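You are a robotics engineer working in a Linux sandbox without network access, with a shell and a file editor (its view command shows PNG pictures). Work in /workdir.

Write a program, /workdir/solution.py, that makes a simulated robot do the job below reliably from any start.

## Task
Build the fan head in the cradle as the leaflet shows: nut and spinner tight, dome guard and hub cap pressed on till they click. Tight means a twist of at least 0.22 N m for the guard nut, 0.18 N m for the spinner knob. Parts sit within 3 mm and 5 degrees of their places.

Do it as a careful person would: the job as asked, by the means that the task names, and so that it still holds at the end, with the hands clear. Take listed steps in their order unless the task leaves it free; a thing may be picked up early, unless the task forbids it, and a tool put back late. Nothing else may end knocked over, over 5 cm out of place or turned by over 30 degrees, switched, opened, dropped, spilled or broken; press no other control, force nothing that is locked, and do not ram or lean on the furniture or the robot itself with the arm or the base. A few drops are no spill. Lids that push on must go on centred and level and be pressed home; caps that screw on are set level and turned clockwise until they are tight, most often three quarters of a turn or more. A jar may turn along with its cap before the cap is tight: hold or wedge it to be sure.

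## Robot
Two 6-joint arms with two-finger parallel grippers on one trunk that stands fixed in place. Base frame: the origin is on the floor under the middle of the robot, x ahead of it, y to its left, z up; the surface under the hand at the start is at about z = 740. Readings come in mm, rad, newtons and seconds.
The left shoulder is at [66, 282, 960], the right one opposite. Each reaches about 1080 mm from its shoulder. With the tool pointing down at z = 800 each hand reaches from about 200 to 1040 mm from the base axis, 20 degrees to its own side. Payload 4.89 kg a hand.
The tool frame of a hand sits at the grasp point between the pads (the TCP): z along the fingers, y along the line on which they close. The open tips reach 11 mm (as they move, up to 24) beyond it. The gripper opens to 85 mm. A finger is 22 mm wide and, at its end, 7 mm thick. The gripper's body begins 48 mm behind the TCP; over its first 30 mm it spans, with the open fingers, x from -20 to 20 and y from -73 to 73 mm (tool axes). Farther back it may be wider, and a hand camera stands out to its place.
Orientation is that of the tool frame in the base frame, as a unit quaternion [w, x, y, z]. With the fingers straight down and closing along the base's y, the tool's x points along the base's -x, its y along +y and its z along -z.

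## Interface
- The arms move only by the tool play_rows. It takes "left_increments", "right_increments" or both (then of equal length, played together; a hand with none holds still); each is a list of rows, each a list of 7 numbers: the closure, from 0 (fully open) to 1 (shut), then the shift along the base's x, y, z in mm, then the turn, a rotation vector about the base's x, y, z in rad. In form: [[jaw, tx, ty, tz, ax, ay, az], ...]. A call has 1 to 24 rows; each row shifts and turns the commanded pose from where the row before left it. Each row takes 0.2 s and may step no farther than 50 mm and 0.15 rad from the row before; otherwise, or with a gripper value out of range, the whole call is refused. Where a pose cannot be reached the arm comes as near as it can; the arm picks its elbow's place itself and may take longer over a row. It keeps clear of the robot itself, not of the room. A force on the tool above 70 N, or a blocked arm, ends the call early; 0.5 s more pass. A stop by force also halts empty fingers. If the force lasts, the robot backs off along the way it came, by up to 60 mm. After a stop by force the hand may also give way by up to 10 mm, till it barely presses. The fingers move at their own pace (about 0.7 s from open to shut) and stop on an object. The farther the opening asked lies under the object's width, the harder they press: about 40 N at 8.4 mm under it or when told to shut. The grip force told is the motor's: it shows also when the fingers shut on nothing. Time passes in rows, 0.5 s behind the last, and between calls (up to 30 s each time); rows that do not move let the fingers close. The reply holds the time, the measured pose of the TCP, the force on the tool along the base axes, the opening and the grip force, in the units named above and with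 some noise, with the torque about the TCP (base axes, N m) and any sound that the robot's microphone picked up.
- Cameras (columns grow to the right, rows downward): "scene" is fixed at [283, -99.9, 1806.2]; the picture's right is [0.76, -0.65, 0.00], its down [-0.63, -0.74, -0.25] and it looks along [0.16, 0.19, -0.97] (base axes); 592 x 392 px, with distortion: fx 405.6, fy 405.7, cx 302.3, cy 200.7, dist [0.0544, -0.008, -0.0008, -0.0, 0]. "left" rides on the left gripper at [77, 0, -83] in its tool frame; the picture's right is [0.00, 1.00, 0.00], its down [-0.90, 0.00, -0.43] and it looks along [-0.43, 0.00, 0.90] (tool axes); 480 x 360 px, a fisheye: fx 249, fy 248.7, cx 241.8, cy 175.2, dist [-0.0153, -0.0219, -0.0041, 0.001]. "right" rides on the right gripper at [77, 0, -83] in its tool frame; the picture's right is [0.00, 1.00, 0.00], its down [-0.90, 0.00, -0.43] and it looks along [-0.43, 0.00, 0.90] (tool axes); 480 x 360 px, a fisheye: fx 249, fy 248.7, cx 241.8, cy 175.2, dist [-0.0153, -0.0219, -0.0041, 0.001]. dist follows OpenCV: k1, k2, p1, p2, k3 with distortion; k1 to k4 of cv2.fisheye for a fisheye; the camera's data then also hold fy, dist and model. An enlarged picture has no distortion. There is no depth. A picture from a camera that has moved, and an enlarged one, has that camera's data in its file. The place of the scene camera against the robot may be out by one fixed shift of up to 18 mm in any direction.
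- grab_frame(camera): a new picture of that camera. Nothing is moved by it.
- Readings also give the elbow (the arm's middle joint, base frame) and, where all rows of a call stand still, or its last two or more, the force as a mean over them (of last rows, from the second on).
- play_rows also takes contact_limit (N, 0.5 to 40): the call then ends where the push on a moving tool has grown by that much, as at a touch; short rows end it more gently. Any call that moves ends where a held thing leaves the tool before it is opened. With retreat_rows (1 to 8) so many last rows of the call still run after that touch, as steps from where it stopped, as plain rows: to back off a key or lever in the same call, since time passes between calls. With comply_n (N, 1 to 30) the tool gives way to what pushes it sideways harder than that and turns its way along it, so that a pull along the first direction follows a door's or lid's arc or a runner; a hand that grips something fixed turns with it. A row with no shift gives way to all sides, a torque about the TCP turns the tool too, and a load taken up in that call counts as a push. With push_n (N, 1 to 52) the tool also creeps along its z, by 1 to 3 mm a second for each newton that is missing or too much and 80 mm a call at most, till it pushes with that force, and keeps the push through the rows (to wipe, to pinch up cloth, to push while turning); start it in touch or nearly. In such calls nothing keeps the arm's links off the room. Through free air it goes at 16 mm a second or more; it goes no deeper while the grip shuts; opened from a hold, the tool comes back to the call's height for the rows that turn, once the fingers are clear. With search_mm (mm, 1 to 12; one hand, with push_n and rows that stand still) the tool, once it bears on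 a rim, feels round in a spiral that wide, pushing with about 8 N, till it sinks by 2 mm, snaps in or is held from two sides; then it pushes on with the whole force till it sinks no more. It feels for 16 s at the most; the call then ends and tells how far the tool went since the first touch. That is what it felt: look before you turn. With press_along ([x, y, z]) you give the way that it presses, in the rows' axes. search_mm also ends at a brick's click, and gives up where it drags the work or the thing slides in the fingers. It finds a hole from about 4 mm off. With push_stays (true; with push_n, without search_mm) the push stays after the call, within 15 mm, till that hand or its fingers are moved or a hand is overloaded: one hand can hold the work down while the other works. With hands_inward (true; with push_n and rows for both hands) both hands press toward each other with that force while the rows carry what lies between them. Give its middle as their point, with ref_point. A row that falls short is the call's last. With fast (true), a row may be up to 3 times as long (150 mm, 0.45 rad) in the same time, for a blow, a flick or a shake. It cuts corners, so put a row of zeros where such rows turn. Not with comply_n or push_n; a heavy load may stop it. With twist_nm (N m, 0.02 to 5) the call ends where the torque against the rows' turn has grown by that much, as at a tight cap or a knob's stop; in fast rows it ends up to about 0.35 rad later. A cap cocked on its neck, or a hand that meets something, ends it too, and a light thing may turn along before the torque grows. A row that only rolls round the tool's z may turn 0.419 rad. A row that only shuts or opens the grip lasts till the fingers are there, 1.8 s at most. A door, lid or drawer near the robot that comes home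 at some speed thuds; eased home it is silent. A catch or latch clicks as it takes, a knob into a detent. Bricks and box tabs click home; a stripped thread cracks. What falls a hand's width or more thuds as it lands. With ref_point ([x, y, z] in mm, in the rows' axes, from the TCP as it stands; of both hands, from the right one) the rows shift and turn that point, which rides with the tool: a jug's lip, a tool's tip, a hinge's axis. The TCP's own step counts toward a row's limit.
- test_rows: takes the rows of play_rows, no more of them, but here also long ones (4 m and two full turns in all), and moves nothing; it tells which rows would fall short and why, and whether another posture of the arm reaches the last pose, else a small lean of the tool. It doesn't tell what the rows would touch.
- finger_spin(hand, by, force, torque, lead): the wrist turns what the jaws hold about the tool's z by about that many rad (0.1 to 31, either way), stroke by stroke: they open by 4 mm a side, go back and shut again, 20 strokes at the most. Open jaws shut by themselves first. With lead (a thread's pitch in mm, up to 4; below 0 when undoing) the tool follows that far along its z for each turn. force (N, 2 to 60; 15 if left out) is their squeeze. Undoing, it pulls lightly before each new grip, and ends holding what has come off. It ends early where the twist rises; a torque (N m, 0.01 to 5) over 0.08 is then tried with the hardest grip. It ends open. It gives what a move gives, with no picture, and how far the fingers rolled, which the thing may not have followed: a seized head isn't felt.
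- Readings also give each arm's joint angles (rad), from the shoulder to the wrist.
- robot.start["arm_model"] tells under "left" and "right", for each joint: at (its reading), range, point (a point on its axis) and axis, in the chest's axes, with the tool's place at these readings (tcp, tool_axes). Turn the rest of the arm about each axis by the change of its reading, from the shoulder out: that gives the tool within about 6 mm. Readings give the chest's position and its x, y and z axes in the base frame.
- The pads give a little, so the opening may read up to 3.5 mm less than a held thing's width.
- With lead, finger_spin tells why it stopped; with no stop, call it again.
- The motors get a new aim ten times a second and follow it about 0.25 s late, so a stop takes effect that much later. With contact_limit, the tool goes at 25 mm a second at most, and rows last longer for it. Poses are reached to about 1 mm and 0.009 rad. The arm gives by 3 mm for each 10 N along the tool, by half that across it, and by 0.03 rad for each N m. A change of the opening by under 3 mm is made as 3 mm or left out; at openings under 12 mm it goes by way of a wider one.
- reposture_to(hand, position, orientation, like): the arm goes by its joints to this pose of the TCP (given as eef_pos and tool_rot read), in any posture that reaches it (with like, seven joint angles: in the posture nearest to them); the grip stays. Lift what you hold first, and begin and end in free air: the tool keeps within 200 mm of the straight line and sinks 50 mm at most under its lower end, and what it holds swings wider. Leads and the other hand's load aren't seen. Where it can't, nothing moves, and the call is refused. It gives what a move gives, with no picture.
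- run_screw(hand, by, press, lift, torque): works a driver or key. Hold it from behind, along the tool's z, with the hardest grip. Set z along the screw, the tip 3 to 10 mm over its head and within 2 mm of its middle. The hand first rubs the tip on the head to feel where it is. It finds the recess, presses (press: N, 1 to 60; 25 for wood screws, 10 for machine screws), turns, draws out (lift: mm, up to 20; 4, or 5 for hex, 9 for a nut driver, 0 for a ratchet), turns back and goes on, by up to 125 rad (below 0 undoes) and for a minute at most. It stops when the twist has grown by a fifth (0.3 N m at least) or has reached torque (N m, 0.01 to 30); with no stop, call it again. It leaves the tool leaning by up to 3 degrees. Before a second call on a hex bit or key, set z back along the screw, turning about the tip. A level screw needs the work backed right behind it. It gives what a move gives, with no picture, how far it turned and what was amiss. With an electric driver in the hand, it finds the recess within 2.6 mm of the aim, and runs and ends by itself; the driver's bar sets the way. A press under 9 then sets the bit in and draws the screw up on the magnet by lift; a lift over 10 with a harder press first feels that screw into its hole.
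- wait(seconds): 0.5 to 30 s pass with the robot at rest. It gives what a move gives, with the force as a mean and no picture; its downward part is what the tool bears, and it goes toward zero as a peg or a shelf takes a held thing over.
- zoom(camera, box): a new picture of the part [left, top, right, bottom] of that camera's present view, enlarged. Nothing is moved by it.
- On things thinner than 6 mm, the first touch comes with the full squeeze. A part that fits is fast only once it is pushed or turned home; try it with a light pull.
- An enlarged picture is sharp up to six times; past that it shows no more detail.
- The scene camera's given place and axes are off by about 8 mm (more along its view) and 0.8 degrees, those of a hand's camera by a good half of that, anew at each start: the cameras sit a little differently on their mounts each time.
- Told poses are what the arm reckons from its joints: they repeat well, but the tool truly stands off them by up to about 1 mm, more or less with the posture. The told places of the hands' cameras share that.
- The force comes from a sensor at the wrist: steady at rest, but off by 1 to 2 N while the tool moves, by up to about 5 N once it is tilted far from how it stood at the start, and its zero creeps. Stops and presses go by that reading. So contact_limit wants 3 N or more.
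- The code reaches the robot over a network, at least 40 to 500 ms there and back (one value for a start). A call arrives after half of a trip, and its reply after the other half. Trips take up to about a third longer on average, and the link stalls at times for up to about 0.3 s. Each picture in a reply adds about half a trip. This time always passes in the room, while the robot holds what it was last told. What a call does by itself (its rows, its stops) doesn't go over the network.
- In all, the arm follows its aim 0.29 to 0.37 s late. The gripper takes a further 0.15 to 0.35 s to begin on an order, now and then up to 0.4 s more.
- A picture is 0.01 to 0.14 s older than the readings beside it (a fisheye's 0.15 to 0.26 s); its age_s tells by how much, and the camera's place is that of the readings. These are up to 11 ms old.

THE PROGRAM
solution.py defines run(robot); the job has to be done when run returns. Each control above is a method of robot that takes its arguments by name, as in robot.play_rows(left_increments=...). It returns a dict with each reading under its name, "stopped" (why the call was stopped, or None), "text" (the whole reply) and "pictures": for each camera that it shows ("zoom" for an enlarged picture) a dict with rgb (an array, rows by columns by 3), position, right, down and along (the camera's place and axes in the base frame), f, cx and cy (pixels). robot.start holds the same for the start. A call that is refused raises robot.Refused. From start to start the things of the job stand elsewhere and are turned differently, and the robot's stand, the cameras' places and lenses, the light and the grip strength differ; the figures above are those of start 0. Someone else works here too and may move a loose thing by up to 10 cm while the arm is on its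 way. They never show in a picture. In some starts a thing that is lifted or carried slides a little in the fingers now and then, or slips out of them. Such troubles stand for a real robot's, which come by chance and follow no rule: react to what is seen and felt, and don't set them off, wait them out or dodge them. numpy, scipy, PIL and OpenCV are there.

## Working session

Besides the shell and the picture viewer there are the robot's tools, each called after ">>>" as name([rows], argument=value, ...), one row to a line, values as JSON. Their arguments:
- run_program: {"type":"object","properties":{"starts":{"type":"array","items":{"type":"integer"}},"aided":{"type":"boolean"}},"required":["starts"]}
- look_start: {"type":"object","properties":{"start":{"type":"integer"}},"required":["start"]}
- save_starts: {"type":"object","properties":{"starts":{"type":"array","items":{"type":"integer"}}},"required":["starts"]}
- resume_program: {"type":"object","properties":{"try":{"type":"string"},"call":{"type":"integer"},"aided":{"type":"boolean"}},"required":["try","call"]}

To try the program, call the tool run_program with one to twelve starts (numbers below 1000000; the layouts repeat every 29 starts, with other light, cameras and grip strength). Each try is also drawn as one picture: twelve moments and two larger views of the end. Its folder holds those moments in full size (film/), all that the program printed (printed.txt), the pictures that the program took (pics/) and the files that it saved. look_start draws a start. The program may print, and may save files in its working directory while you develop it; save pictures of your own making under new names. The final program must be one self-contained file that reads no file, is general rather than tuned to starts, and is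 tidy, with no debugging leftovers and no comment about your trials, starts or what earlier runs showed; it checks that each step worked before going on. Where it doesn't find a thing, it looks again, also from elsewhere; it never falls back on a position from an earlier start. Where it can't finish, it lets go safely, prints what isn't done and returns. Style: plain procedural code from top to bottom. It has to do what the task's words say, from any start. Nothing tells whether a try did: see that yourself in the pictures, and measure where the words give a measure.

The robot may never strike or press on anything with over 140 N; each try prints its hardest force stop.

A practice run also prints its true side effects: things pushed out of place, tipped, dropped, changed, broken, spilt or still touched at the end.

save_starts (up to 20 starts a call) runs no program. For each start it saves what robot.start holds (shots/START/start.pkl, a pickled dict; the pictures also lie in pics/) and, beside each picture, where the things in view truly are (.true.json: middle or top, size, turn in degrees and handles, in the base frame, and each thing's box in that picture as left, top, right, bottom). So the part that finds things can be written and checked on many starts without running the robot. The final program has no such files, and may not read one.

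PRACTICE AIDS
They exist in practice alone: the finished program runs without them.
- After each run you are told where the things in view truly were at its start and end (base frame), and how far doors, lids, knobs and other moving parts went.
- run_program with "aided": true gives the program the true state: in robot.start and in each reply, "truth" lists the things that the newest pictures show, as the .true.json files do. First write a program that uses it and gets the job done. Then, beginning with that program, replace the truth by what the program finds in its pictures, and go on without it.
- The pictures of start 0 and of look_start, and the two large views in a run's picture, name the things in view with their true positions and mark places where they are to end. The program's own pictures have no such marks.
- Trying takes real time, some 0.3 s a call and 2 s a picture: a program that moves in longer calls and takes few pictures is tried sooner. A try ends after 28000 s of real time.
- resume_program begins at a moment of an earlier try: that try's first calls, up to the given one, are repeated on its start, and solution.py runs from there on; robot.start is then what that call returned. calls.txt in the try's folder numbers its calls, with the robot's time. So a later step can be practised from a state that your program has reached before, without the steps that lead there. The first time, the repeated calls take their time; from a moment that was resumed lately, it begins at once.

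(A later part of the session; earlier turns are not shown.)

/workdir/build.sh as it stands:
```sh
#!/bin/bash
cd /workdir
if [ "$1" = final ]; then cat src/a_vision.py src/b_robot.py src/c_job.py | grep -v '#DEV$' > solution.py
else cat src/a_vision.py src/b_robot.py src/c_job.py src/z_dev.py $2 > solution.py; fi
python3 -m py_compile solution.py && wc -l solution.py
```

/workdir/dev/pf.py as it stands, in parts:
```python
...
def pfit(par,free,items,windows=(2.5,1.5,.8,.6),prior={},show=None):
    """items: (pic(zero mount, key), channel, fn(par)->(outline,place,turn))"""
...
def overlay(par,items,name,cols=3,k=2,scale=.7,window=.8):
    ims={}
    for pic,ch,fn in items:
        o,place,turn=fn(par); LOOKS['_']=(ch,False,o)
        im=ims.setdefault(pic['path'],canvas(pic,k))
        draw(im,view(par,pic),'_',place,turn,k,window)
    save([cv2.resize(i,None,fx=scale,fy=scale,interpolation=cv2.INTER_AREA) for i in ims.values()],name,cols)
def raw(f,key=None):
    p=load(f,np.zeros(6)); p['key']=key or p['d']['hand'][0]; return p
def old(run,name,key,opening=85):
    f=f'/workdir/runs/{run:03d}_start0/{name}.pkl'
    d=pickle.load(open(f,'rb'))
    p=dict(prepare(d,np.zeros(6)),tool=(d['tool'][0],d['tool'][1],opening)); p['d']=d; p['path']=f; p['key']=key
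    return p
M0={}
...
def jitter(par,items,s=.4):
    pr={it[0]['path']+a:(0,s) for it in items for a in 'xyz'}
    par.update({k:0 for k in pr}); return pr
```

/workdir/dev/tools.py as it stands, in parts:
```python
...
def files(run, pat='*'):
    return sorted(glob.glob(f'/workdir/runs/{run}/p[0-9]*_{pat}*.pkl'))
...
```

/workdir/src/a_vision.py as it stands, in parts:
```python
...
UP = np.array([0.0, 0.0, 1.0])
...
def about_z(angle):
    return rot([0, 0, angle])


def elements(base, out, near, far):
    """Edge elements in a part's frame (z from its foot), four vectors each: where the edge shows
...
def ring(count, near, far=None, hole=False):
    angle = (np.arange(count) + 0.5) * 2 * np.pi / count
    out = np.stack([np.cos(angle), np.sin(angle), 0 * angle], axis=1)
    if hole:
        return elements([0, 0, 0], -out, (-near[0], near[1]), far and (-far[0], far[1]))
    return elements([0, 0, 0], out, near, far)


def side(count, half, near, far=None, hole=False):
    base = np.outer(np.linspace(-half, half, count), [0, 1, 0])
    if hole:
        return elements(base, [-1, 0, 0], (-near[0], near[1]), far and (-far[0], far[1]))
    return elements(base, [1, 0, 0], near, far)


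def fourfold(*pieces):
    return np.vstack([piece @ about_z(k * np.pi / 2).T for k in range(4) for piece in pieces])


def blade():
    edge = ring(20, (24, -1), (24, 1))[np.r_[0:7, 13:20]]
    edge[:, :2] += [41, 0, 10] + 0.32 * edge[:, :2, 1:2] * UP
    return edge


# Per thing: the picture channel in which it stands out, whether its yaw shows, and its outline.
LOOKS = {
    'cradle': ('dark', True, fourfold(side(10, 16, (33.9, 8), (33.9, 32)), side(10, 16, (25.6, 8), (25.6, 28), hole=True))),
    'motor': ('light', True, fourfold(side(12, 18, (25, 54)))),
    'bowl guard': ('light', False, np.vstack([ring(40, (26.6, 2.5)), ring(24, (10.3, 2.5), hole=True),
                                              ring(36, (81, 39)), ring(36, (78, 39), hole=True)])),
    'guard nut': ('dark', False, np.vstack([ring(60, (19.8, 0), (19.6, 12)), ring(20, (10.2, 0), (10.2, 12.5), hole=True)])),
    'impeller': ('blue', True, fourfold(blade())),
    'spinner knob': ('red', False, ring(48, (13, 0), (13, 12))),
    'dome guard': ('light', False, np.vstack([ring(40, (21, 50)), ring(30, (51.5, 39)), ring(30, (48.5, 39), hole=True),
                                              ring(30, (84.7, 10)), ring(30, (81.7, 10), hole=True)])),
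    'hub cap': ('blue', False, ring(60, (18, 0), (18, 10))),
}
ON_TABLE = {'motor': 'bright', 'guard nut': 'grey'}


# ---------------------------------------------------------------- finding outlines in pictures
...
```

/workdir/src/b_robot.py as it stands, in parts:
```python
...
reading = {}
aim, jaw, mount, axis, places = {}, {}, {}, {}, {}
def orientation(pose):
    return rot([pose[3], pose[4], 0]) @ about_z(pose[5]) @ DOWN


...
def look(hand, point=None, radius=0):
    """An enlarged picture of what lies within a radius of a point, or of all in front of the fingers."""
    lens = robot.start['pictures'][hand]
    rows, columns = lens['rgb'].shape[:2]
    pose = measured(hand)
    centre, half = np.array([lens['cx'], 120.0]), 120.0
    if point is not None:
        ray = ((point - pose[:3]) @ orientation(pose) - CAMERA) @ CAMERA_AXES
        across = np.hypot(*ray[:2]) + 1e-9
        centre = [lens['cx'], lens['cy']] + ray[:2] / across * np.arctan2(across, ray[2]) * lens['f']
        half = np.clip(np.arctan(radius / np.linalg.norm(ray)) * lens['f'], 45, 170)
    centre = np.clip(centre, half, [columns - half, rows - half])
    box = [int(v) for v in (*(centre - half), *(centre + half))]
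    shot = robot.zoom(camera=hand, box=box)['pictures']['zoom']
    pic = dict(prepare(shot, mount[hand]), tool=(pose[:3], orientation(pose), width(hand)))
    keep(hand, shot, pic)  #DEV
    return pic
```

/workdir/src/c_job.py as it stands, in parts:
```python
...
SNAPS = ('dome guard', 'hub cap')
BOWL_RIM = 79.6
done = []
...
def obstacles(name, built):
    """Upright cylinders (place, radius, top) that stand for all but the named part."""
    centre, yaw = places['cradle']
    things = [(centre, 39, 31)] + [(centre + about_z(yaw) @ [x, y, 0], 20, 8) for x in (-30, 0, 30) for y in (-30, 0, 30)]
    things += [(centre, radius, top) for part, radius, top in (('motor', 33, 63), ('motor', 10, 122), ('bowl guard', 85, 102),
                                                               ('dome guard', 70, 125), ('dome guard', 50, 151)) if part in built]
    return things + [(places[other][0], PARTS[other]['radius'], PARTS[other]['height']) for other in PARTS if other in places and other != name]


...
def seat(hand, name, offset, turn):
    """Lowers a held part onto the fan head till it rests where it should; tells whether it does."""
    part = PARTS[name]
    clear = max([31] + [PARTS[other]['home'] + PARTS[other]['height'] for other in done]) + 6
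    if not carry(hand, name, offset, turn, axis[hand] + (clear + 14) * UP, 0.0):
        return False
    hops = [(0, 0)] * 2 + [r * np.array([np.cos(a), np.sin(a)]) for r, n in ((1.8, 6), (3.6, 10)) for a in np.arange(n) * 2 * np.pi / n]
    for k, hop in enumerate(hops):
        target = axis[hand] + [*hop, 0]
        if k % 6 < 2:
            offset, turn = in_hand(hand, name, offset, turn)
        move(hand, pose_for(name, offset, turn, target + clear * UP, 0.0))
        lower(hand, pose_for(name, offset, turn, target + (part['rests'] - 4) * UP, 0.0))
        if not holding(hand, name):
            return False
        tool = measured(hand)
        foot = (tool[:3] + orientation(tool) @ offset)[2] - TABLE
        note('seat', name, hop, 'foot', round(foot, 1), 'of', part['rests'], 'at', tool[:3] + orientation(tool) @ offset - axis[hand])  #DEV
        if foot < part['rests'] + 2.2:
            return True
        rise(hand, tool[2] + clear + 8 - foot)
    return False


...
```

View /workdir/dev/m3.png

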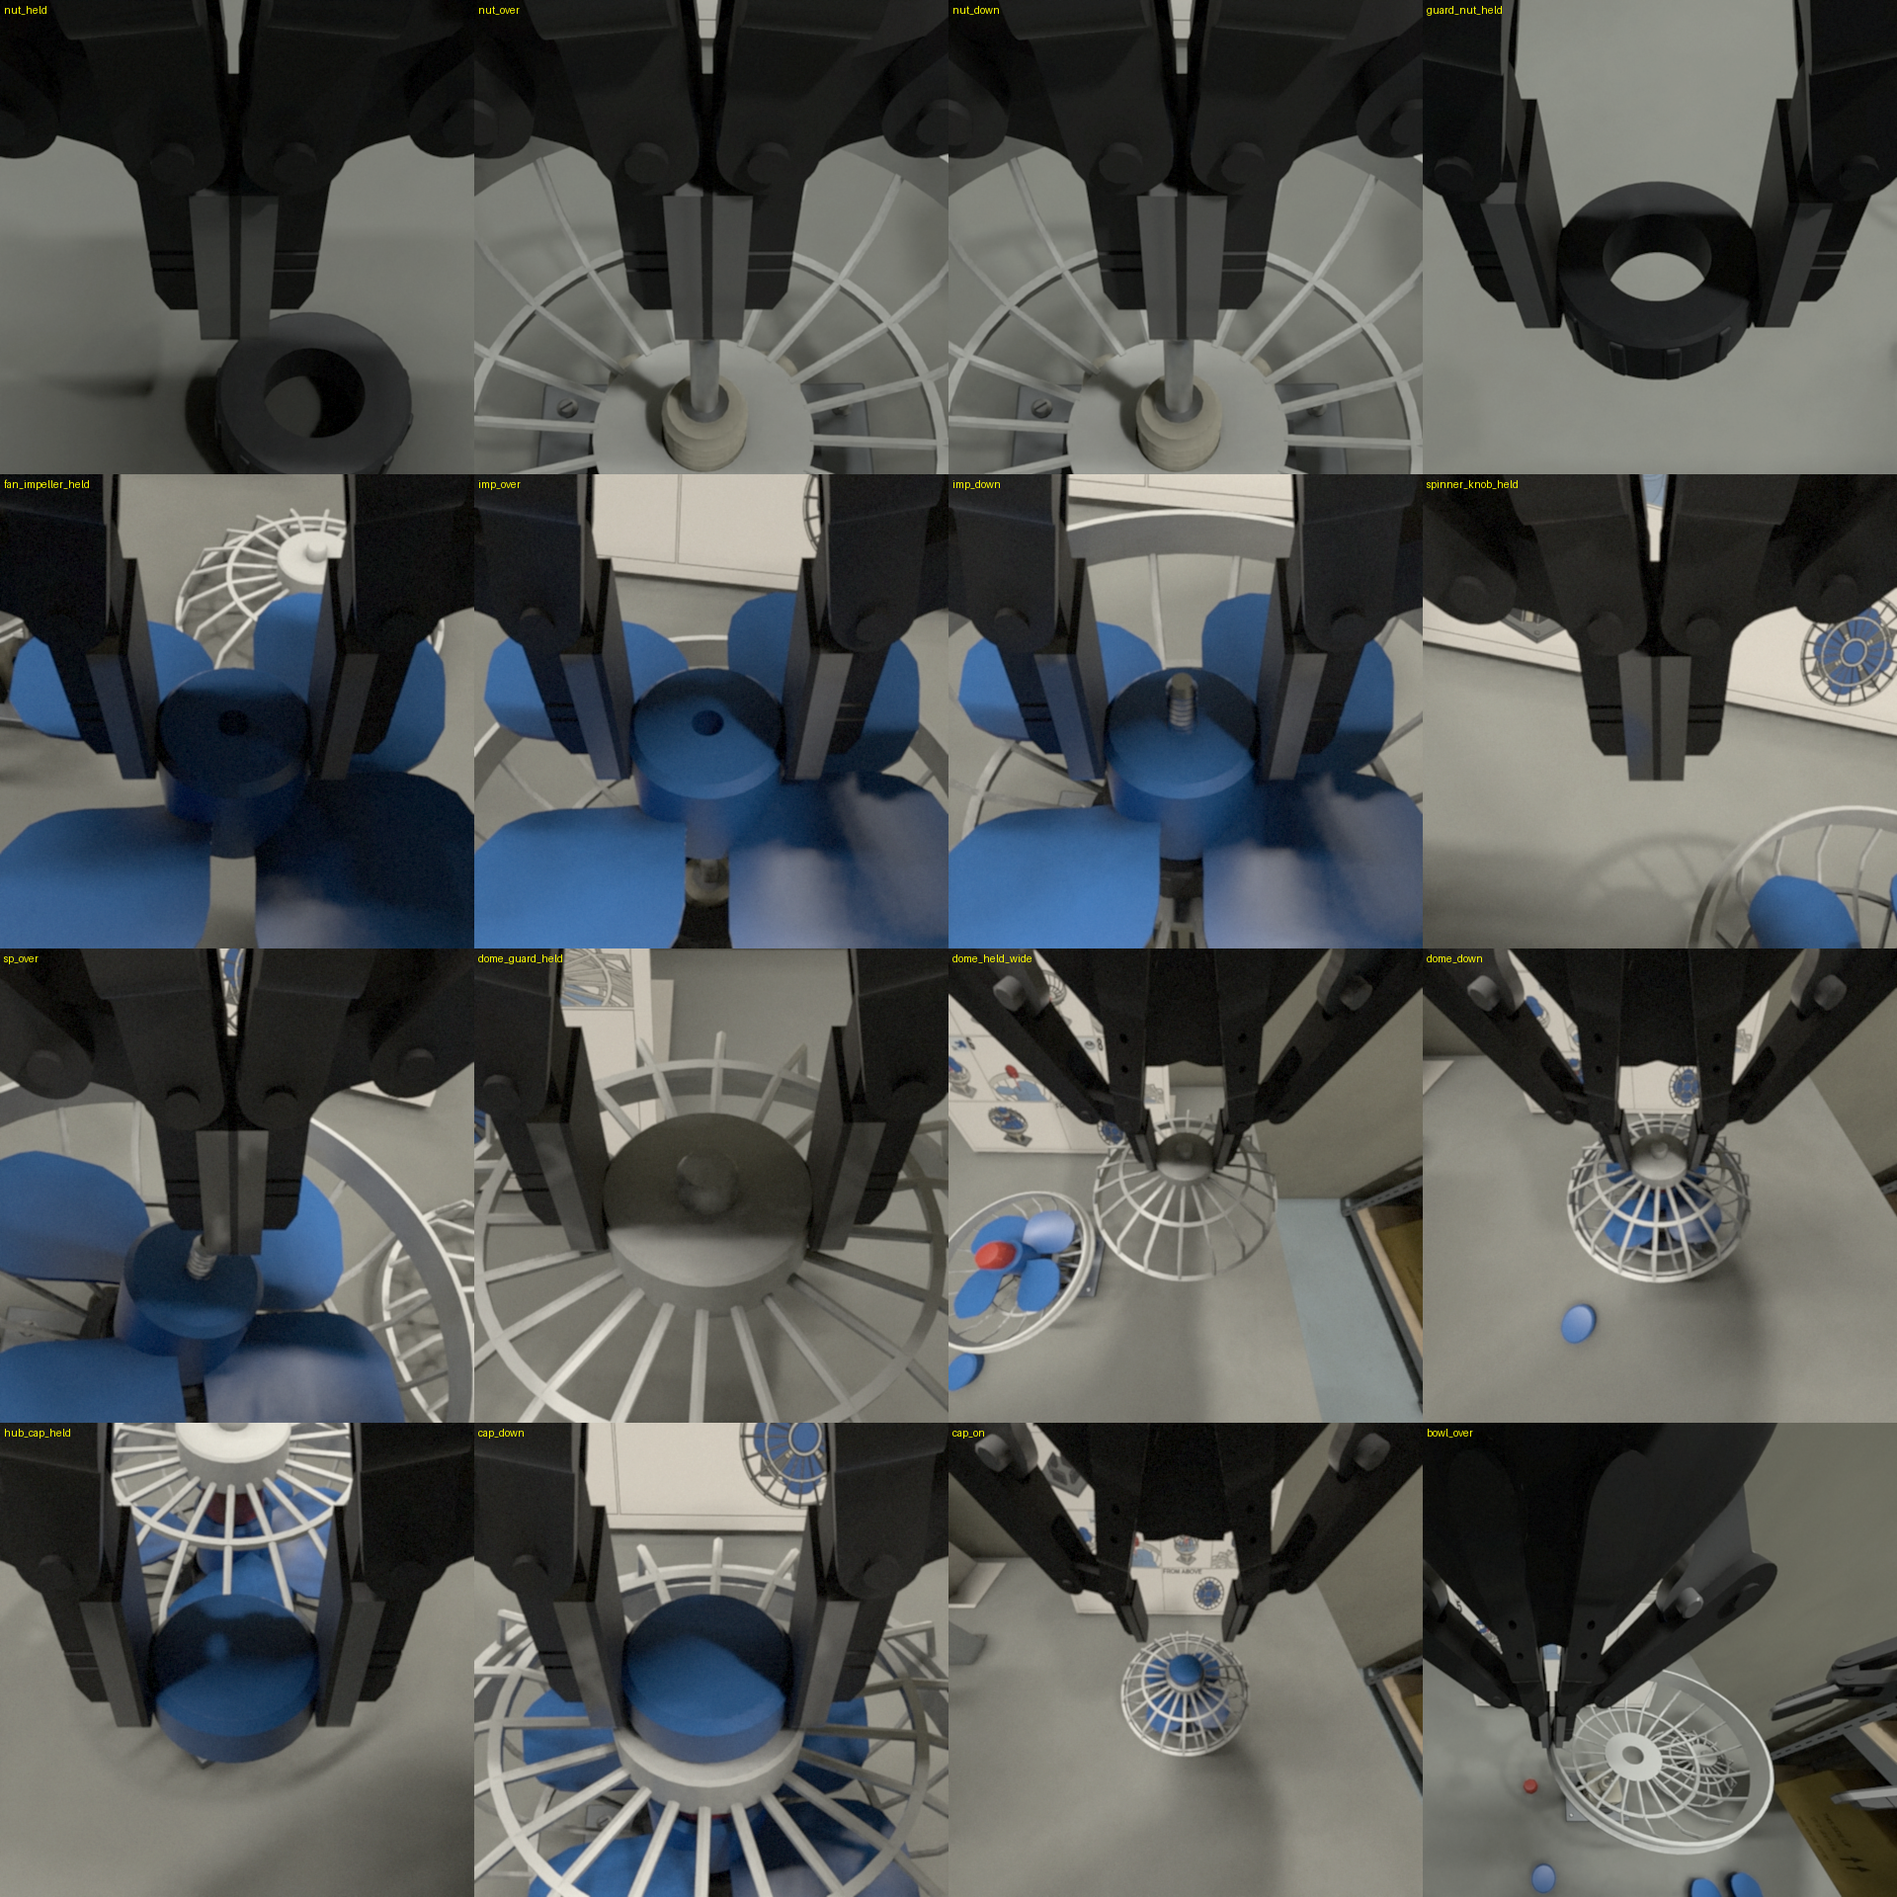

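```bash
cd /workdir; cat > dev/v6.py <<'E'
exec(open('/workdir/dev/pf.py').read())
fs=files('024_start0')
ANG=np.radians(np.arange(-135,136,15))
def mk(r,z):
    a=np.linspace(ANG[0],ANG[-1],55)
    R=np.interp(a,ANG,r); Z=np.interp(a,ANG,z)
    P=np.c_[41+R*np.cos(a),R*np.sin(a),Z]
    T=np.gradient(P,axis=0); out=np.c_[T[:,1],-T[:,0],0*a]; out/=np.linalg.norm(out,axis=1)[:,None]
    return fourfold(elements(P,out,(0,-1),(0,1)))
def imp(p):
    z=p['z0']+p['z1']*np.sin(ANG)+p['z2']*np.cos(ANG)+p['z3']*np.sin(2*ANG)+p['z4']*np.cos(2*ANG)
    return mk([p[f'r{k}'] for k in range(len(ANG))],z),np.array([p['X'],p['Y'],740]),about_z(np.radians(p['W']))
par=dict(z0=10,z1=7.7,z2=0,z3=0,z4=0,X=311,Y=-207.3,**{f'r{k}':24 for k in range(len(ANG))})
free=list(par); par.update(M0,W=52)
pics=[old(4,f'fan_impeller_{k}','r') for k in range(3)]+[old(6,n,'r') for n in ('imp_top_3',)]+[raw(fs[14]),raw(fs[15])]
items=[(p,'blue',imp) for p in pics]
pr={f'r{k}':(24,3) for k in range(len(ANG))}
par=pfit(par,free,items,(5,4,3,2.5,1.5,1),pr)
pr2=jitter(par,items,.25)
par=pfit(par,free+list(pr2),items,(1,.8,.6),dict(pr,**pr2))
overlay(par,items,'m1',3,2,.65)
p=par
z=p['z0']+p['z1']*np.sin(ANG)+p['z2']*np.cos(ANG)+p['z3']*np.sin(2*ANG)+p['z4']*np.cos(2*ANG)
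r=np.array([p[f'r{k}'] for k in range(len(ANG))])
print(np.c_[41+r*np.cos(ANG),r*np.sin(ANG),z].round(1))
E
python3 dev/v6.py
```

```text
median |res| [0.4  0.17 0.14 0.3  0.25 0.43]
{'z0': 9.16, 'z1': 7.03, 'z2': -0.01, 'z3': -1.94, 'z4': -0.07, 'X': 310.73, 'Y': -207.81, 'r0': 23.66, 'r1': 24.33, 'r2': 25.52, 'r3': 25.9, 'r4': 25.33, 'r5': 24.09, 'r6': 23.87, 'r7': 24.98, 'r8': 24.93, 'r9': 24.65, 'r10': 25.21, 'r11': 25.72, 'r12': 25.16, 'r13': 25.2, 'r14': 26.59, 'r15': 27.27, 'r16': 26.83, 'r17': 25.4, 'r18': 24.61}
median |res| [0.07 0.18 0.16 0.08 0.11 0.17]
{'z0': 9.45, 'z1': 7.07, 'z2': 0.12, 'z3': -1.84, 'z4': -0.08, 'X': 311.21, 'Y': -207.48, 'r0': 23.79, 'r1': 24.41, 'r2': 25.6, 'r3': 26.07, 'r4': 25.43, 'r5': 24.26, 'r6': 23.97, 'r7': 25.03, 'r8': 25.0, 'r9': 24.6, 'r10': 25.12, 'r11': 25.98, 'r12': 25.28, 'r13': 25.35, 'r14': 26.73, 'r15': 27.37, 'r16': 27.0, 'r17': 25.62, 'r18': 24.83}
[[ 24.2 -16.8   2.5]
 [ 28.8 -21.1   1.7]
 [ 34.4 -24.7   1.7]
 [ 41.  -26.1   2.5]
 [ 47.6 -24.6   3.6]
 [ 53.1 -21.    5. ]
 [ 57.9 -16.9   6.4]
 [ 62.7 -12.5   7.6]
 [ 65.1  -6.5   8.6]
 [ 65.6   0.    9.5]
 [ 65.3   6.5  10.4]
 [ 63.5  13.   11.5]
 [ 58.9  17.9  12.7]
 [ 53.7  22.   14.1]
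 [ 47.9  25.8  15.5]
 [ 41.   27.4  16.6]
 [ 34.   26.1  17.2]
 [ 28.2  22.2  17.1]
 [ 23.4  17.6  16.2]]
```

View /workdir/dev/m1.png

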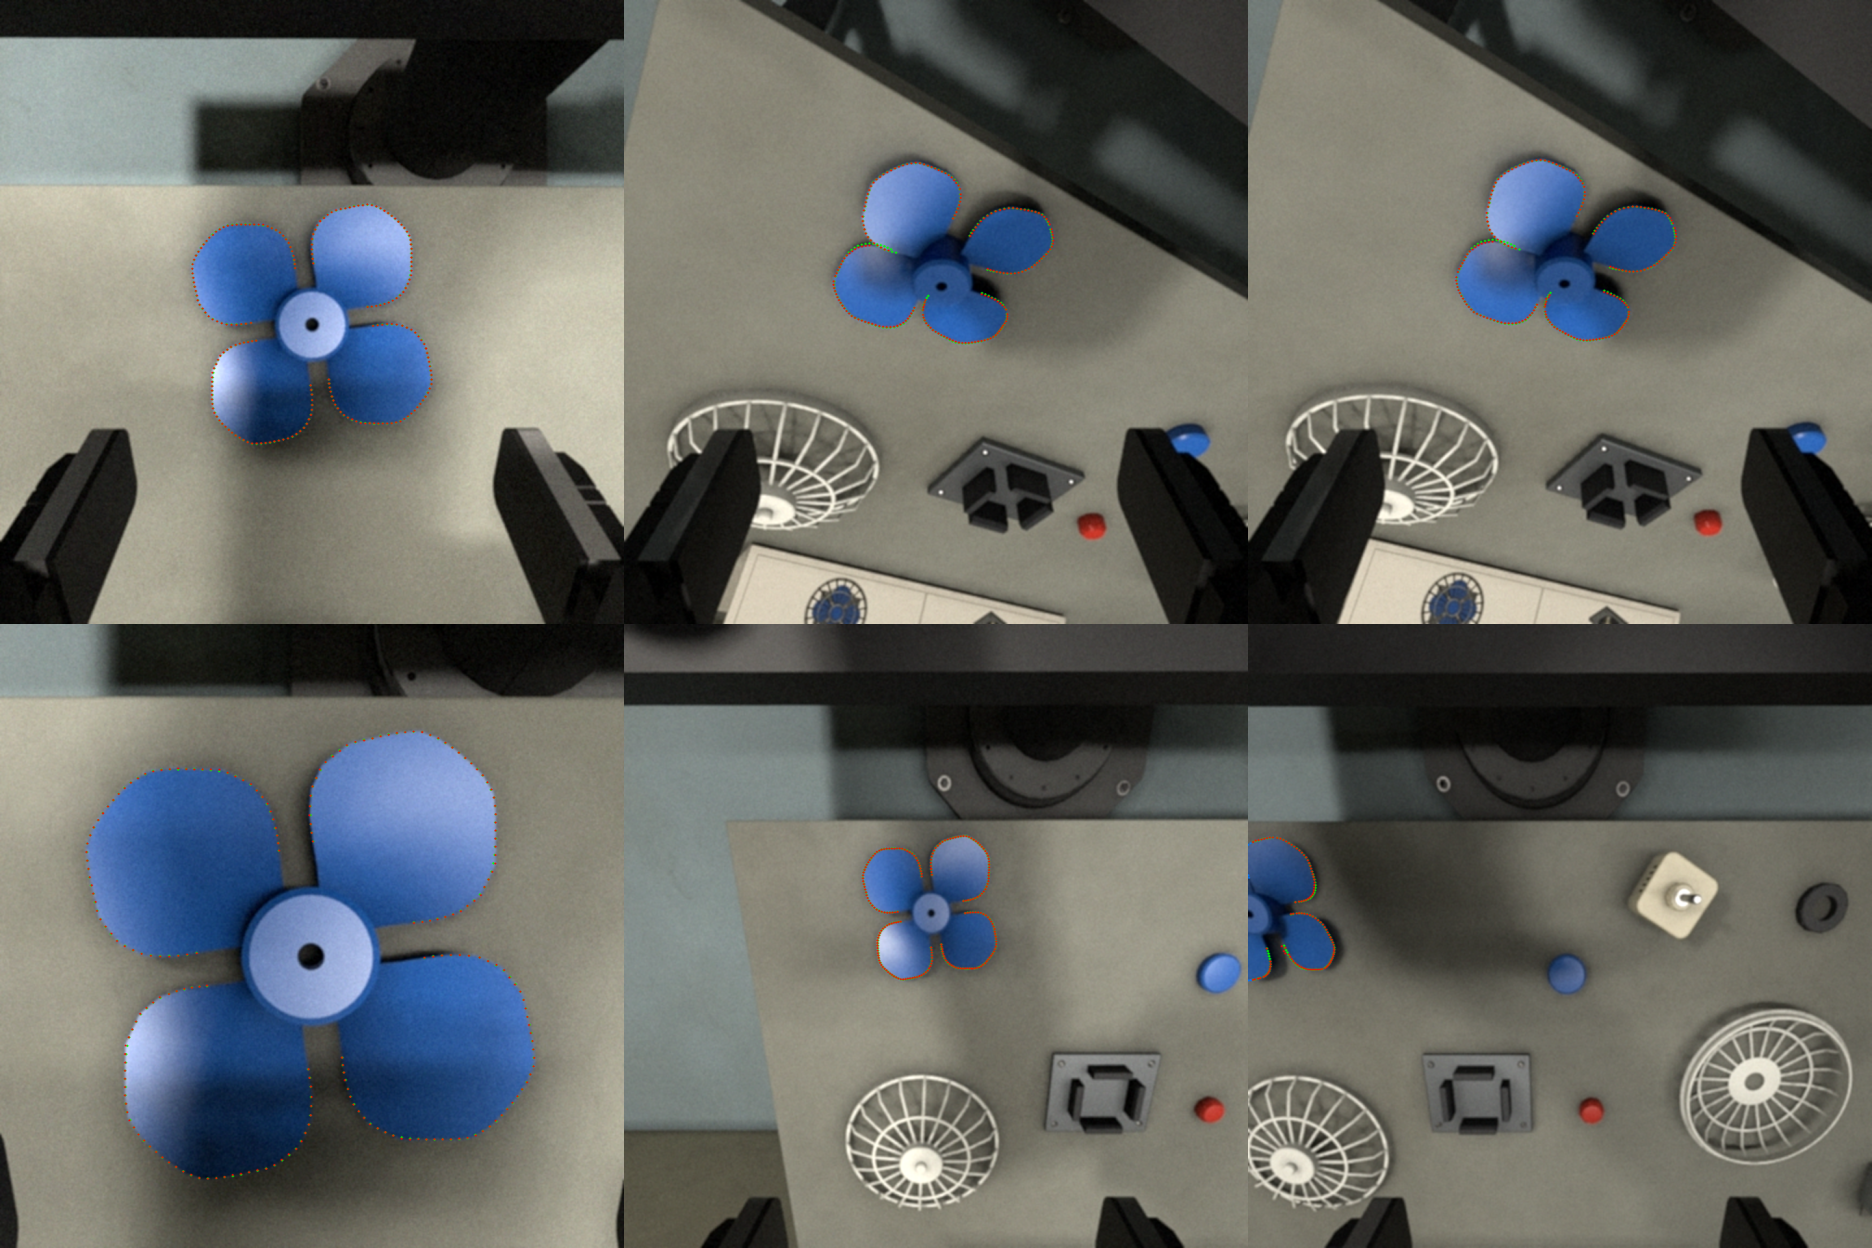

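```bash
cd /workdir; python3 - <<'E'
p='src/a_vision.py'
s=open(p).read()
a=s.index("def blade():"); b=s.index("ON_TABLE =")
s=s[:a]+'''def blade():
    angle = np.radians(np.arange(-135, 136, 15))[:, None]
    radius = np.interp(abs(angle), np.radians(np.arange(0, 136, 15)), [24.6, 25.1, 25.5, 24.7, 24.8, 26.1, 26.7, 26.3, 25, 24.3])
    out = np.hstack([np.cos(angle), np.sin(angle), 0 * angle])
    return elements([41, 0, 9.7] + radius * out + (7.1 * np.sin(angle) - 1.85 * np.sin(2 * angle)) * UP, out, (0, -1), (0, 1))


# Per thing: the picture channel in which it stands out, whether its yaw shows, and its outline.
LOOKS = {
    'cradle': ('dark', True, fourfold(side(10, 16, (33.9, 8), (33.9, 32)), side(10, 16, (25.6, 8), (25.6, 28), hole=True))),
    'motor': ('light', True, fourfold(side(12, 17, (24.85, 53)))),
    'bowl guard': ('light', False, np.vstack([ring(40, (27.05, 2.5)), ring(24, (10.2, 2.5), hole=True),
                                              ring(24, (59.5, 3.4)), ring(24, (56.3, 3.4), hole=True),
                                              ring(30, (83.6, 29), (80, 38.3)), ring(30, (76.7, 38.3), hole=True)])),
    'guard nut': ('dark', False, np.vstack([ring(60, (20.4, 0), (20, 11.5)), ring(20, (10.3, 0), (10.3, 12.2), hole=True)])),
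    'impeller': ('blue', True, fourfold(blade())),
    'spinner knob': ('red', False, ring(48, (13.05, 0), (13.05, 12))),
    'dome guard': ('light', False, np.vstack([ring(40, (21.8, 50)), ring(30, (51.4, 39.3)), ring(30, (48.1, 39.3), hole=True),
                                              ring(30, (83.8, 11.1)), ring(30, (80.1, 11.1), hole=True)])),
    'hub cap': ('blue', False, ring(60, (18, 0), (18, 10.3))),
}
'''+s[b:]
open(p,'w').write(s)
p='src/b_robot.py'
s=open(p).read()
s=s.replace("45, 170)","45, 130)")
open(p,'w').write(s)
p='src/c_job.py'
s=open(p).read()
s=s.replace("BOWL_RIM = 79.6","BOWL_RIM = 78.6")
s=s.replace("'at', tool[:3] + orientation(tool) @ offset - axis[hand])","'at', tool[:3] + orientation(tool) @ offset - axis[hand], 'F', reading[hand + '_ft_force'], reading[hand + '_ft_torque'])")
s=s.replace("things = [(centre, 39, 31)]","things = [(centre, 39, 32)]").replace("clear = max([31]","clear = max([32]")
open(p,'w').write(s)
E
./build.sh
```

```text
821 solution.py
```

>>> run_program(starts=[0,1], aided=true)

```text
start 0: the program ran to its end; ended at 845 s after 303 calls; force stops 0; side effects: none; picture: runs/025_start0/film.png
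truly, at the start (base frame, mm): fan motor middle [297.0, 148.0, 797.0], turned 149.0 degrees; bowl guard middle [477.0, 260.0, 759.0], turned -166.0 degrees; fan impeller middle [311.0, -207.0, 754.0], turned -37.0 degrees; guard nut middle [308.0, 288.0, 746.0], turned -143.0 degrees; spinner knob middle [509.0, 89.0, 748.0], turned 122.0 degrees; dome guard middle [551.0, -219.0, 769.0], turned -57.0 degrees; hub cap middle [365.0, 62.0, 746.0], turned 141.0 degrees; leaflet middle [808.0, 19.0, 873.0], turned -91.0 degrees; blue plug middle [485.0, 471.0, 747.0], turned -90.0 degrees; green plug middle [430.0, 471.0, 747.0], turned -90.0 degrees; red plug middle [375.0, 459.0, 747.0], turned -90.0 degrees
truly, at the end (base frame, mm): fan motor middle [490.0, -30.0, 805.0], turned -179.0 degrees; bowl guard middle [490.0, -30.0, 822.0], turned -165.0 degrees; fan impeller middle [490.0, -30.0, 836.0], turned -37.0 degrees; guard nut middle [490.0, -30.0, 812.0], turned -156.0 degrees; spinner knob middle [490.0, -30.0, 858.0], turned 81.0 degrees; dome guard middle [490.0, -30.0, 862.0], turned -57.0 degrees; hub cap middle [490.0, -30.0, 890.0], turned 146.0 degrees; leaflet middle [808.0, 19.0, 873.0], turned -91.0 degrees

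start 1: the program ran to its end; ended at 271 s after 179 calls; force stops 0; side effects: none; picture: runs/025_start1/film.png
truly, at the start (base frame, mm): fan motor middle [627.0, -21.0, 797.0], turned -133.0 degrees; bowl guard middle [475.0, 206.0, 759.0], turned -89.0 degrees; fan impeller middle [367.0, -209.0, 754.0], turned 134.0 degrees; guard nut middle [439.0, -73.0, 746.0], turned 105.0 degrees; spinner knob middle [425.0, 83.0, 748.0], turned 99.0 degrees; dome guard middle [610.0, -271.0, 769.0], turned -93.0 degrees; hub cap middle [520.0, -105.0, 746.0], turned 70.0 degrees; leaflet middle [858.0, -57.0, 873.0], turned -85.0 degrees
truly, at the end (base frame, mm): fan motor middle [627.0, -21.0, 797.0], turned -133.0 degrees; bowl guard middle [475.0, 206.0, 759.0], turned -89.0 degrees; fan impeller middle [367.0, -209.0, 754.0], turned 134.0 degrees; guard nut middle [370.0, -71.0, 746.0], turned 105.0 degrees; spinner knob middle [425.0, 83.0, 748.0], turned 99.0 degrees; dome guard middle [610.0, -271.0, 769.0], turned -93.0 degrees; hub cap middle [491.0, -200.0, 746.0], turned -10.0 degrees; leaflet middle [858.0, -57.0, 873.0], turned -85.0 degrees; red plug middle [425.0, 459.0, 747.0], turned -90.0 degrees; yellow plug middle [370.0, 459.0, 747.0], turned -90.0 degrees; green plug middle [480.0, 471.0, 747.0], turned -90.0 degrees; blue plug middle [535.0, 471.0, 747.0], turned -90.0 degrees
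Stopped: the motor could not be picked up. Not done: motor, bowl guard, guard nut, impeller, spinner knob, dome guard, hub cap
```

```bash
cd /workdir; cat runs/025_start0/log.txt | cut -c1-230 | sed 's/np.float[0-9]*//g'
```

```text
[  38.3] calibrated left [489.18 -29.83 740.  ] 0.16 0.91 [ 0.38  1.44 -2.82  1.77 -4.91  1.74]
[  67.7] calibrated right [489.58 -30.62 740.  ] 0.2 0.95 [-0.87 -5.44 -6.35 -0.87  0.89 -2.06]
[  95.9] identify dome guard ((0.99375266), array([ 551.4, -219.2,  740. ]), (0.0)) [(0.27)]
[  95.9] identify bowl guard ((0.98482156), array([475. , 259.2, 740. ]), (0.0)) [(0.23)]
[  95.9] identify impeller ((0.8557139), array([ 311.4, -206.6,  740. ]), (0.9424777960769379)) [(0.44)]
[  95.9] identify motor ((0.9774095), array([295., 146., 740.]), (0.9773843811168245)) [(0.46)]
[  95.9] identify guard nut ((0.84735906), array([306. , 286.4, 740. ]), (0.0)) [(0.46)]
[  95.9] identify hub cap ((0.94760555), array([363.4,  62.2, 740. ]), (0.0)) [(0.43)]
[  95.9] identify spinner knob ((0.94363225), array([508.6,  89. , 740. ]), (0.0)) [(0.54)]
[  95.9] moving spinner knob from [508.6  89.  740. ] to [549.58 129.38 740.  ]
[ 108.9] sight spinner knob 0.99 [507.62  88.82 740.  ] 0.0 0.96
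            TRUE ([509.0, 89.0], [740.0, 756.0], 'tilt', 0, 'yaw', 122.0)
[ 108.9] test every row is in reach
[ 117.8] sight spinner knob 0.98 [507.41  89.34 740.  ] 0.0 1.0
            TRUE ([509.0, 89.0], [740.0, 756.0], 'tilt', 0, 'yaw', 122.0)
[ 139.2] sight motor 0.93 [296.05 148.24 740.  ] 59.4 1.0
            TRUE ([297.0, 148.0], [740.0, 854.0], 'tilt', 0, 'yaw', 149.0)
[ 139.2] test every row is in reach
[ 147.5] sight motor 0.84 [295.79 148.04 740.  ] 59.3 0.94
            TRUE ([297.0, 148.0], [740.0, 854.0], 'tilt', 0, 'yaw', 149.0)
[ 162.4] in hand motor was [-0.19  0.27 82.5 ] shift [-0.5 -0.   6.5] 0.5 now [-0.42  0.07 89.08] tilt [-0.46 -0.42] yaw 89.52 0.5 at [489.57 -29.84 785.23]
            TRUE ([490.0, -30.0], [792.0, 906.0], 'tilt', 0, 'yaw', 180.0)
[ 167.5] seat motor (0, 0) foot 5.2 of 8 at [0.28 0.04 5.22] F [0.4, 0.2, -3.9] [-0.03, 0.07, 0.01]
[ 173.5] inspect motor 0.87 [-0.14 -0.38  0.  ] 0.98 free [-0.74 -0.43  0.42] [0.48 0.07] 0.98
            TRUE ([490.0, -30.0], [748.0, 862.0], 'tilt', 0, 'yaw', -180.0)
[ 179.5] sight bowl guard 0.96 [475.11 259.17 740.  ] 0.0 0.95
            TRUE ([477.0, 260.0], [740.0, 779.0], 'tilt', 0, 'yaw', -166.0)
[ 179.5] test every row is in reach
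[ 188.2] sight bowl guard 0.84 [474.89 259.42 740.  ] 0.0 0.78
            TRUE ([477.0, 260.0], [740.0, 779.0], 'tilt', 0, 'yaw', -166.0)
[ 198.6] in hand bowl guard was [ 0.48 78.72 55.2 ] shift [-0.   0.   0.5] 0.74 now [ 0.81 77.49 54.75] tilt [ 0.2  -0.38] yaw 0.0 0.84 at [488.66 -31.31 882.74]
            TRUE ([489.0, -32.0], [882.0, 922.0], 'tilt', 0, 'yaw', -165.0)
[ 207.3] seat bowl guard (0, 0) foot 61.4 of 63 at [-0.04 -0.44 61.38] F [0.9, -0.7, -0.3] [0.08, 0.14, 0.0]
[ 212.7] inspect bowl guard 0.79 [-0.16  0.37  0.  ] 0.82 free [-0.21  0.38  0.32] [-0.01  0.05] 0.81
            TRUE ([490.0, -30.0], [803.0, 842.0], 'tilt', 0, 'yaw', -165.0)
[ 219.0] sight guard nut 0.68 [306.82 287.68 740.  ] 0.0 0.82
            TRUE ([308.0, 288.0], [740.0, 753.0], 'tilt', 0, 'yaw', -143.0)
[ 219.0] test every row is in reach
[ 227.9] sight guard nut 0.45 [298.53 291.24 740.  ] 0.0 0.18
            TRUE ([343.0, 213.0], [740.0, 753.0], 'tilt', 0, 'yaw', -141.0)
[ 233.1] sight guard nut 0.27 [303.03 296.42 740.  ] 0.0 0.14
            TRUE ([343.0, 213.0], [740.0, 753.0], 'tilt', 0, 'yaw', -141.0)
[ 233.1] sight guard nut 0.84 [341.78 212.41 740.  ] 0.0 0.84
            TRUE ([343.0, 213.0], [740.0, 753.0], 'tilt', 0, 'yaw', -141.0)
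[ 233.1] test every row is in reach
[ 242.4] sight guard nut 0.69 [335.96 220.23 740.  ] 0.0 0.36
            TRUE ([343.0, 213.0], [740.0, 753.0], 'tilt', 0, 'yaw', -141.0)
[ 247.6] sight guard nut 0.81 [341.91 213.06 740.  ] 0.0 0.85
            TRUE ([343.0, 213.0], [740.0, 753.0], 'tilt', 0, 'yaw', -141.0)
[ 247.6] test every row is in reach
[ 256.3] sight guard nut 0.74 [342.09 213.3  740.  ] 0.0 0.7
            TRUE ([343.0, 213.0], [740.0, 753.0], 'tilt', 0, 'yaw', -141.0)
[ 266.6] in hand guard nut was [-0.44 -0.6  24.4 ] shift [0. 0. 0.] 0.9 now [-0.42 -0.78 24.63] tilt [-0.32 -0.  ] yaw -0.0 0.93 at [488.82 -29.48 881.07]
            TRUE ([489.0, -30.0], [882.0, 895.0], 'tilt', 0, 'yaw', -141.0)
[ 273.7] seat guard nut (0, 0) foot 73.2 of 74 at [ 0.39  0.05 73.17] F [1.7, -0.2, 0.3] [0.05, 0.22, 0.01]
[ 320.8] spin fingers rolled: 12.566; strokes: 5 [490.1  -29.   832.4    0.     0.     3.15]
[ 322.6]    ! play_rows ['left hand out of reach, approached as far as the arm can: row 5 (row 5: joint 6 at its end (1 is at the shoulder); short by 1.0 mm and 0.122 rad)']
[ 323.5]    ! play_rows ['left hand out of reach, approached as far as the arm can: row 1 (row 1: joint 6 at its end (1 is at the shoulder); short by 1.0 mm and 0.122 rad)']
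[ 388.7] spin fingers rolled: 12.566; strokes: 6 [490.   -29.3  833.5    0.01   0.    -0.51]
[ 436.5] spin fingers rolled: 12.566; strokes: 5 [490.   -28.8  832.5   -0.01   0.01   3.14]
[ 438.2]    ! play_rows ['left hand out of reach, approached as far as the arm can: row 5 (row 5: joint 6 at its end (1 is at the shoulder); short by 1.0 mm and 0.122 rad)']
[ 439.2]    ! play_rows ['left hand out of reach, approached as far as the arm can: row 1 (row 1: joint 6 at its end (1 is at the shoulder); short by 1.0 mm and 0.122 rad)']
[ 462.9] spin fingers rolled: 0.14; strokes: 2; stopped: the twist at the wrist rose to the torque asked for [489.8  -29.1  832.5   -0.01   0.    -0.89]
[ 468.0] inspect guard nut 0.56 [ 4.15 -0.12  0.  ] 0.57 free [ 4.4  -0.19 -0.61] [-0.61 -0.62] 0.55
            TRUE ([490.0, -30.0], [806.0, 819.0], 'tilt', 0, 'yaw', -156.0)
[ 468.0] INSPECTION FAILED guard nut
[ 480.5] sight impeller 0.96 [ 310.8  -208.06  740.  ] 53.1 1.0
            TRUE ([311.0, -207.0], [740.0, 768.0], 'tilt', 0, 'yaw', -37.0)
[ 480.5] test every row is in reach
[ 489.0] sight impeller 0.8 [ 310.1  -207.66  740.  ] 53.1 0.85
            TRUE ([311.0, -207.0], [740.0, 768.0], 'tilt', 0, 'yaw', -37.0)
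[ 500.0] in hand impeller was [ 0.22 -0.54 41.7 ] shift [-0.   0.   0.5] 0.9 now [-0.3  -0.7  42.14] tilt [ 0.52 -0.17] yaw 53.16 0.93 at [489.33 -30.82 881.06]
            TRUE ([490.0, -30.0], [881.0, 910.0], 'tilt', 0, 'yaw', -37.0)
[ 506.5] seat impeller (0, 0) foot 81.8 of 82 at [ 0.1  -0.44 81.77] F [-0.3, 0.5, 1.1] [-0.07, -0.09, 0.03]
[ 511.7] inspect impeller 0.94 [-0.12 -0.46  0.  ] 0.99 free [-0.08 -0.47 -0.18] [ 0.16 -0.18] 0.96
            TRUE ([490.0, -31.0], [822.0, 850.0], 'tilt', 0, 'yaw', -37.0)
[ 524.5] sight spinner knob 0.99 [550.14 128.65 740.  ] 0.0 0.94
            TRUE ([551.0, 129.0], [740.0, 756.0], 'tilt', 0, 'yaw', 122.0)
[ 524.5] test every row is in reach
[ 533.5] sight spinner knob 0.98 [549.57 128.97 740.  ] 0.0 0.98
            TRUE ([551.0, 129.0], [740.0, 756.0], 'tilt', 0, 'yaw', 122.0)
[ 544.5] in hand spinner knob was [-0.03  0.11 26.2 ] shift [-2.5  0.   2. ] 0.69 now [-2.15 -0.43 27.62] tilt [-0.49  0.16] yaw -9.64 0.85 at [490.76 -30.98 881.19]
            TRUE ([490.0, -31.0], [883.0, 899.0], 'tilt', 0, 'yaw', 111.0)
[ 548.1] seat spinner knob (0, 0) foot 117.8 of 116 at [  1.24   0.46 117.77] F [1.5, -0.1, -0.6] [0.11, 0.08, 0.01]
[ 594.7] spin fingers rolled: 12.566; strokes: 5 [489.8  -29.4  878.     0.01   0.01   3.14]
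[ 596.4]    ! play_rows ['left hand out of reach, approached as far as the arm can: row 5 (row 5: joint 6 at its end (1 is at the shoulder); short by 1.0 mm and 0.105 rad)']
[ 597.4]    ! play_rows ['left hand out of reach, approached as far as the arm can: row 1 (row 1: joint 6 at its end (1 is at the shoulder); short by 1.0 mm and 0.122 rad)']
[ 660.8] spin fingers rolled: 12.566; strokes: 6 [489.8  -29.4  879.     0.02  -0.    -0.51]
[ 706.2] spin fingers rolled: 12.566; strokes: 5 [490.2  -29.3  876.9    0.01   0.     3.14]
[ 708.0]    ! play_rows ['left hand out of reach, approached as far as the arm can: row 5 (row 5: joint 6 at its end (1 is at the shoulder); short by 1.0 mm and 0.122 rad)']
[ 708.9]    ! play_rows ['left hand out of reach, approached as far as the arm can: row 1 (row 1: joint 6 at its end (1 is at the shoulder); short by 1.0 mm and 0.122 rad)']
[ 731.5] spin fingers rolled: 0.314; strokes: 2; stopped: the twist at the wrist rose to the torque asked for [489.3  -29.8  878.3    0.01  -0.    -1.09]
[ 736.8] inspect spinner knob 1.0 [0.42 0.8  0.  ] 1.0 free [0.27 0.84 0.18] [ 0.33 -0.17] 1.0
            TRUE ([490.0, -30.0], [850.0, 866.0], 'tilt', 0, 'yaw', 81.0)
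[ 749.1] sight dome guard 0.97 [ 550.27 -219.87  740.  ] 0.0 0.96
            TRUE ([551.0, -219.0], [740.0, 797.0], 'tilt', 0, 'yaw', -57.0)
[ 749.1] test every row is in reach
[ 757.6] sight dome guard 0.73 [ 549.75 -219.71  740.  ] 0.0 0.87
            TRUE ([551.0, -219.0], [740.0, 797.0], 'tilt', 0, 'yaw', -57.0)
[ 768.6] in hand dome guard was [-0.17 -0.24 64.2 ] shift [-0.  0. -1.] 0.44 now [-0.25 -0.58 64.19] tilt [-0.19  0.13] yaw -0.11 0.64 at [488.82 -31.05 886.11]
            TRUE ([489.0, -31.0], [886.0, 944.0], 'tilt', 0, 'yaw', -57.0)
[ 774.1] seat dome guard (0, 0) foot 94.1 of 94 at [-0.05  0.05 94.11] F [0.0, 0.0, 0.8] [-0.04, 0.04, 0.01]
[ 783.6] press 20 None [490.5  -30.3  908.7    0.    -0.     0.01] [-3.2, -2.8, 20.8]
[ 785.6]    ! play_rows ['heard: snap']
[ 785.6] press 32 snap [489.9  -30.1  907.9   -0.    -0.     0.01] [-5.6, -4.0, 30.4]
[ 791.5] inspect dome guard 0.77 [-0.38 -0.63  0.  ] 0.82 free [-0.34 -0.68  0.04] [-0.11  0.1 ] 0.81
            TRUE ([490.0, -30.0], [833.0, 891.0], 'tilt', 0, 'yaw', -57.0)
[ 804.2] sight hub cap 1.0 [364.25  62.3  740.  ] 0.0 0.9
            TRUE ([365.0, 62.0], [740.0, 752.0], 'tilt', 0, 'yaw', 141.0)
[ 804.2] test every row is in reach
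[ 813.1] sight hub cap 0.96 [364.02  62.55 740.  ] 0.0 0.98
            TRUE ([365.0, 62.0], [740.0, 752.0], 'tilt', 0, 'yaw', 141.0)
[ 823.5] in hand hub cap was [-0.27 -0.29 24.9 ] shift [-3.   0.   3.5] 0.73 now [-2.04 -0.43 27.03] tilt [-0.89  0.12] yaw -0.11 0.96 at [490.89 -29.84 908.68]
            TRUE ([490.0, -30.0], [911.0, 924.0], 'tilt', 0, 'yaw', 141.0)
[ 827.4] seat hub cap (0, 0) foot 143.0 of 145 at [  1.13   0.42 143.05] F [1.9, -1.1, 1.2] [0.19, 0.14, 0.0]
[ 837.0]    ! play_rows ['heard: snap']
[ 837.0] press 20 snap [488.8 -30.8 919.8  -0.   -0.   -0. ] [-0.6, 0.2, 19.4]
[ 842.2] inspect hub cap 0.84 [0.03 0.25 0.  ] 0.92 free [ 0.45  0.26 -0.88] [ 0.33 -0.06] 0.92
            TRUE ([490.0, -30.0], [884.0, 896.0], 'tilt', 0, 'yaw', 146.0)
[ 845.2] END ['motor', 'bowl guard', 'guard nut', 'impeller', 'spinner knob', 'dome guard', 'hub cap'] 9.89
```

```bash
cd /workdir; cat runs/025_start1/log.txt | cut -c1-230 | sed 's/np.float[0-9]*//g' | head -50
```

```text
[  38.8] calibrated left [540.59 -29.68 740.  ] 0.1 0.92 [-1.59  3.92  1.81  1.27  4.12  2.4 ]
[  67.1] calibrated right [540.84 -30.24 740.  ] 0.61 0.75 [-1.44  0.46  7.32  4.09 10.15 -6.1 ]
[  94.4] identify dome guard ((0.99594676), array([ 610.9, -269.2,  740. ]), (0.0)) [(0.27)]
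[  94.4] identify bowl guard ((0.9810363), array([473.7, 206.8, 740. ]), (0.0)) [(0.23)]
[  94.4] identify impeller ((0.8775067), array([ 367.9, -210. ,  740. ]), (0.8028514559173916)) [(0.45)]
[  94.4] identify motor ((0.9513835), array([627.6, -20.9, 740. ]), (0.8028514559173916)) [(0.47)]
[  94.4] identify guard nut ((0.8460547), array([440.2, -73.5, 740. ]), (0.0)) [(0.46)]
[  94.4] identify hub cap ((0.9712461), array([ 520.3, -104.2,  740. ]), (0.0)) [(0.56)]
[  94.4] identify spinner knob ((0.9651352), array([425.8,  82.5, 740. ]), (0.0)) [(0.44)]
[  94.4] moving guard nut from [440.2 -73.5 740. ] to [370.84 -70.24 740.  ]
[ 110.7] sight guard nut 0.89 [440.18 -73.54 740.  ] 0.0 0.78
            TRUE ([439.0, -73.0], [740.0, 753.0], 'tilt', 0, 'yaw', 105.0)
[ 110.7] test every row is in reach
[ 119.0] sight guard nut 0.67 [440.16 -73.73 740.  ] 0.0 0.59
            TRUE ([439.0, -73.0], [740.0, 753.0], 'tilt', 0, 'yaw', 105.0)
[ 134.2] moving hub cap from [ 520.3 -104.2  740. ] to [ 490.84 -200.24  740.  ]
[ 138.9] sight hub cap 1.0 [ 521.34 -105.25  740.  ] 0.0 0.95
            TRUE ([520.0, -105.0], [740.0, 752.0], 'tilt', 0, 'yaw', 70.0)
[ 138.9] test every row is in reach
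[ 149.2] sight hub cap 0.98 [ 521.17 -104.2   740.  ] 0.0 0.98
            TRUE ([520.0, -105.0], [740.0, 752.0], 'tilt', 0, 'yaw', 70.0)
[ 173.3] sight motor 0.68 [628.5  -20.59 740.  ] 47.4 1.0
            TRUE ([627.0, -21.0], [740.0, 854.0], 'tilt', 0, 'yaw', -133.0)
[ 173.3] test every row is in reach
[ 181.4] sight motor 0.62 [628.57 -20.65 740.  ] 47.3 1.0
            TRUE ([627.0, -21.0], [740.0, 854.0], 'tilt', 0, 'yaw', -133.0)
[ 185.8] sight motor 0.67 [628.63 -20.39 740.  ] 47.4 1.0
            TRUE ([627.0, -21.0], [740.0, 854.0], 'tilt', 0, 'yaw', -133.0)
[ 185.8] test every row is in reach
[ 193.9] sight motor 0.61 [628.45 -20.54 740.  ] 47.4 1.0
            TRUE ([627.0, -21.0], [740.0, 854.0], 'tilt', 0, 'yaw', -133.0)
[ 198.3] sight motor 0.66 [628.44 -20.24 740.  ] 47.4 1.0
            TRUE ([627.0, -21.0], [740.0, 854.0], 'tilt', 0, 'yaw', -133.0)
[ 198.3] test every row is in reach
[ 206.4] sight motor 0.61 [628.58 -20.38 740.  ] 47.3 1.0
            TRUE ([627.0, -21.0], [740.0, 854.0], 'tilt', 0, 'yaw', -133.0)
[ 210.8] sight motor 0.66 [628.66 -20.45 740.  ] 47.4 1.0
            TRUE ([627.0, -21.0], [740.0, 854.0], 'tilt', 0, 'yaw', -133.0)
[ 210.8] test every row is in reach
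[ 218.5] sight motor 0.62 [628.62 -20.52 740.  ] 47.3 1.0
            TRUE ([627.0, -21.0], [740.0, 854.0], 'tilt', 0, 'yaw', -133.0)
[ 222.8] sight motor 0.67 [628.72 -20.53 740.  ] 47.4 1.0
            TRUE ([627.0, -21.0], [740.0, 854.0], 'tilt', 0, 'yaw', -133.0)
[ 222.8] test every row is in reach
[ 230.8] sight motor 0.62 [628.76 -20.32 740.  ] 47.3 1.0
            TRUE ([627.0, -21.0], [740.0, 854.0], 'tilt', 0, 'yaw', -133.0)
[ 235.1] sight motor 0.66 [628.76 -20.37 740.  ] 47.4 1.0
            TRUE ([627.0, -21.0], [740.0, 854.0], 'tilt', 0, 'yaw', -133.0)
[ 235.1] test every row is in reach
[ 243.2] sight motor 0.62 [628.7  -20.65 740.  ] 47.3 1.0
```

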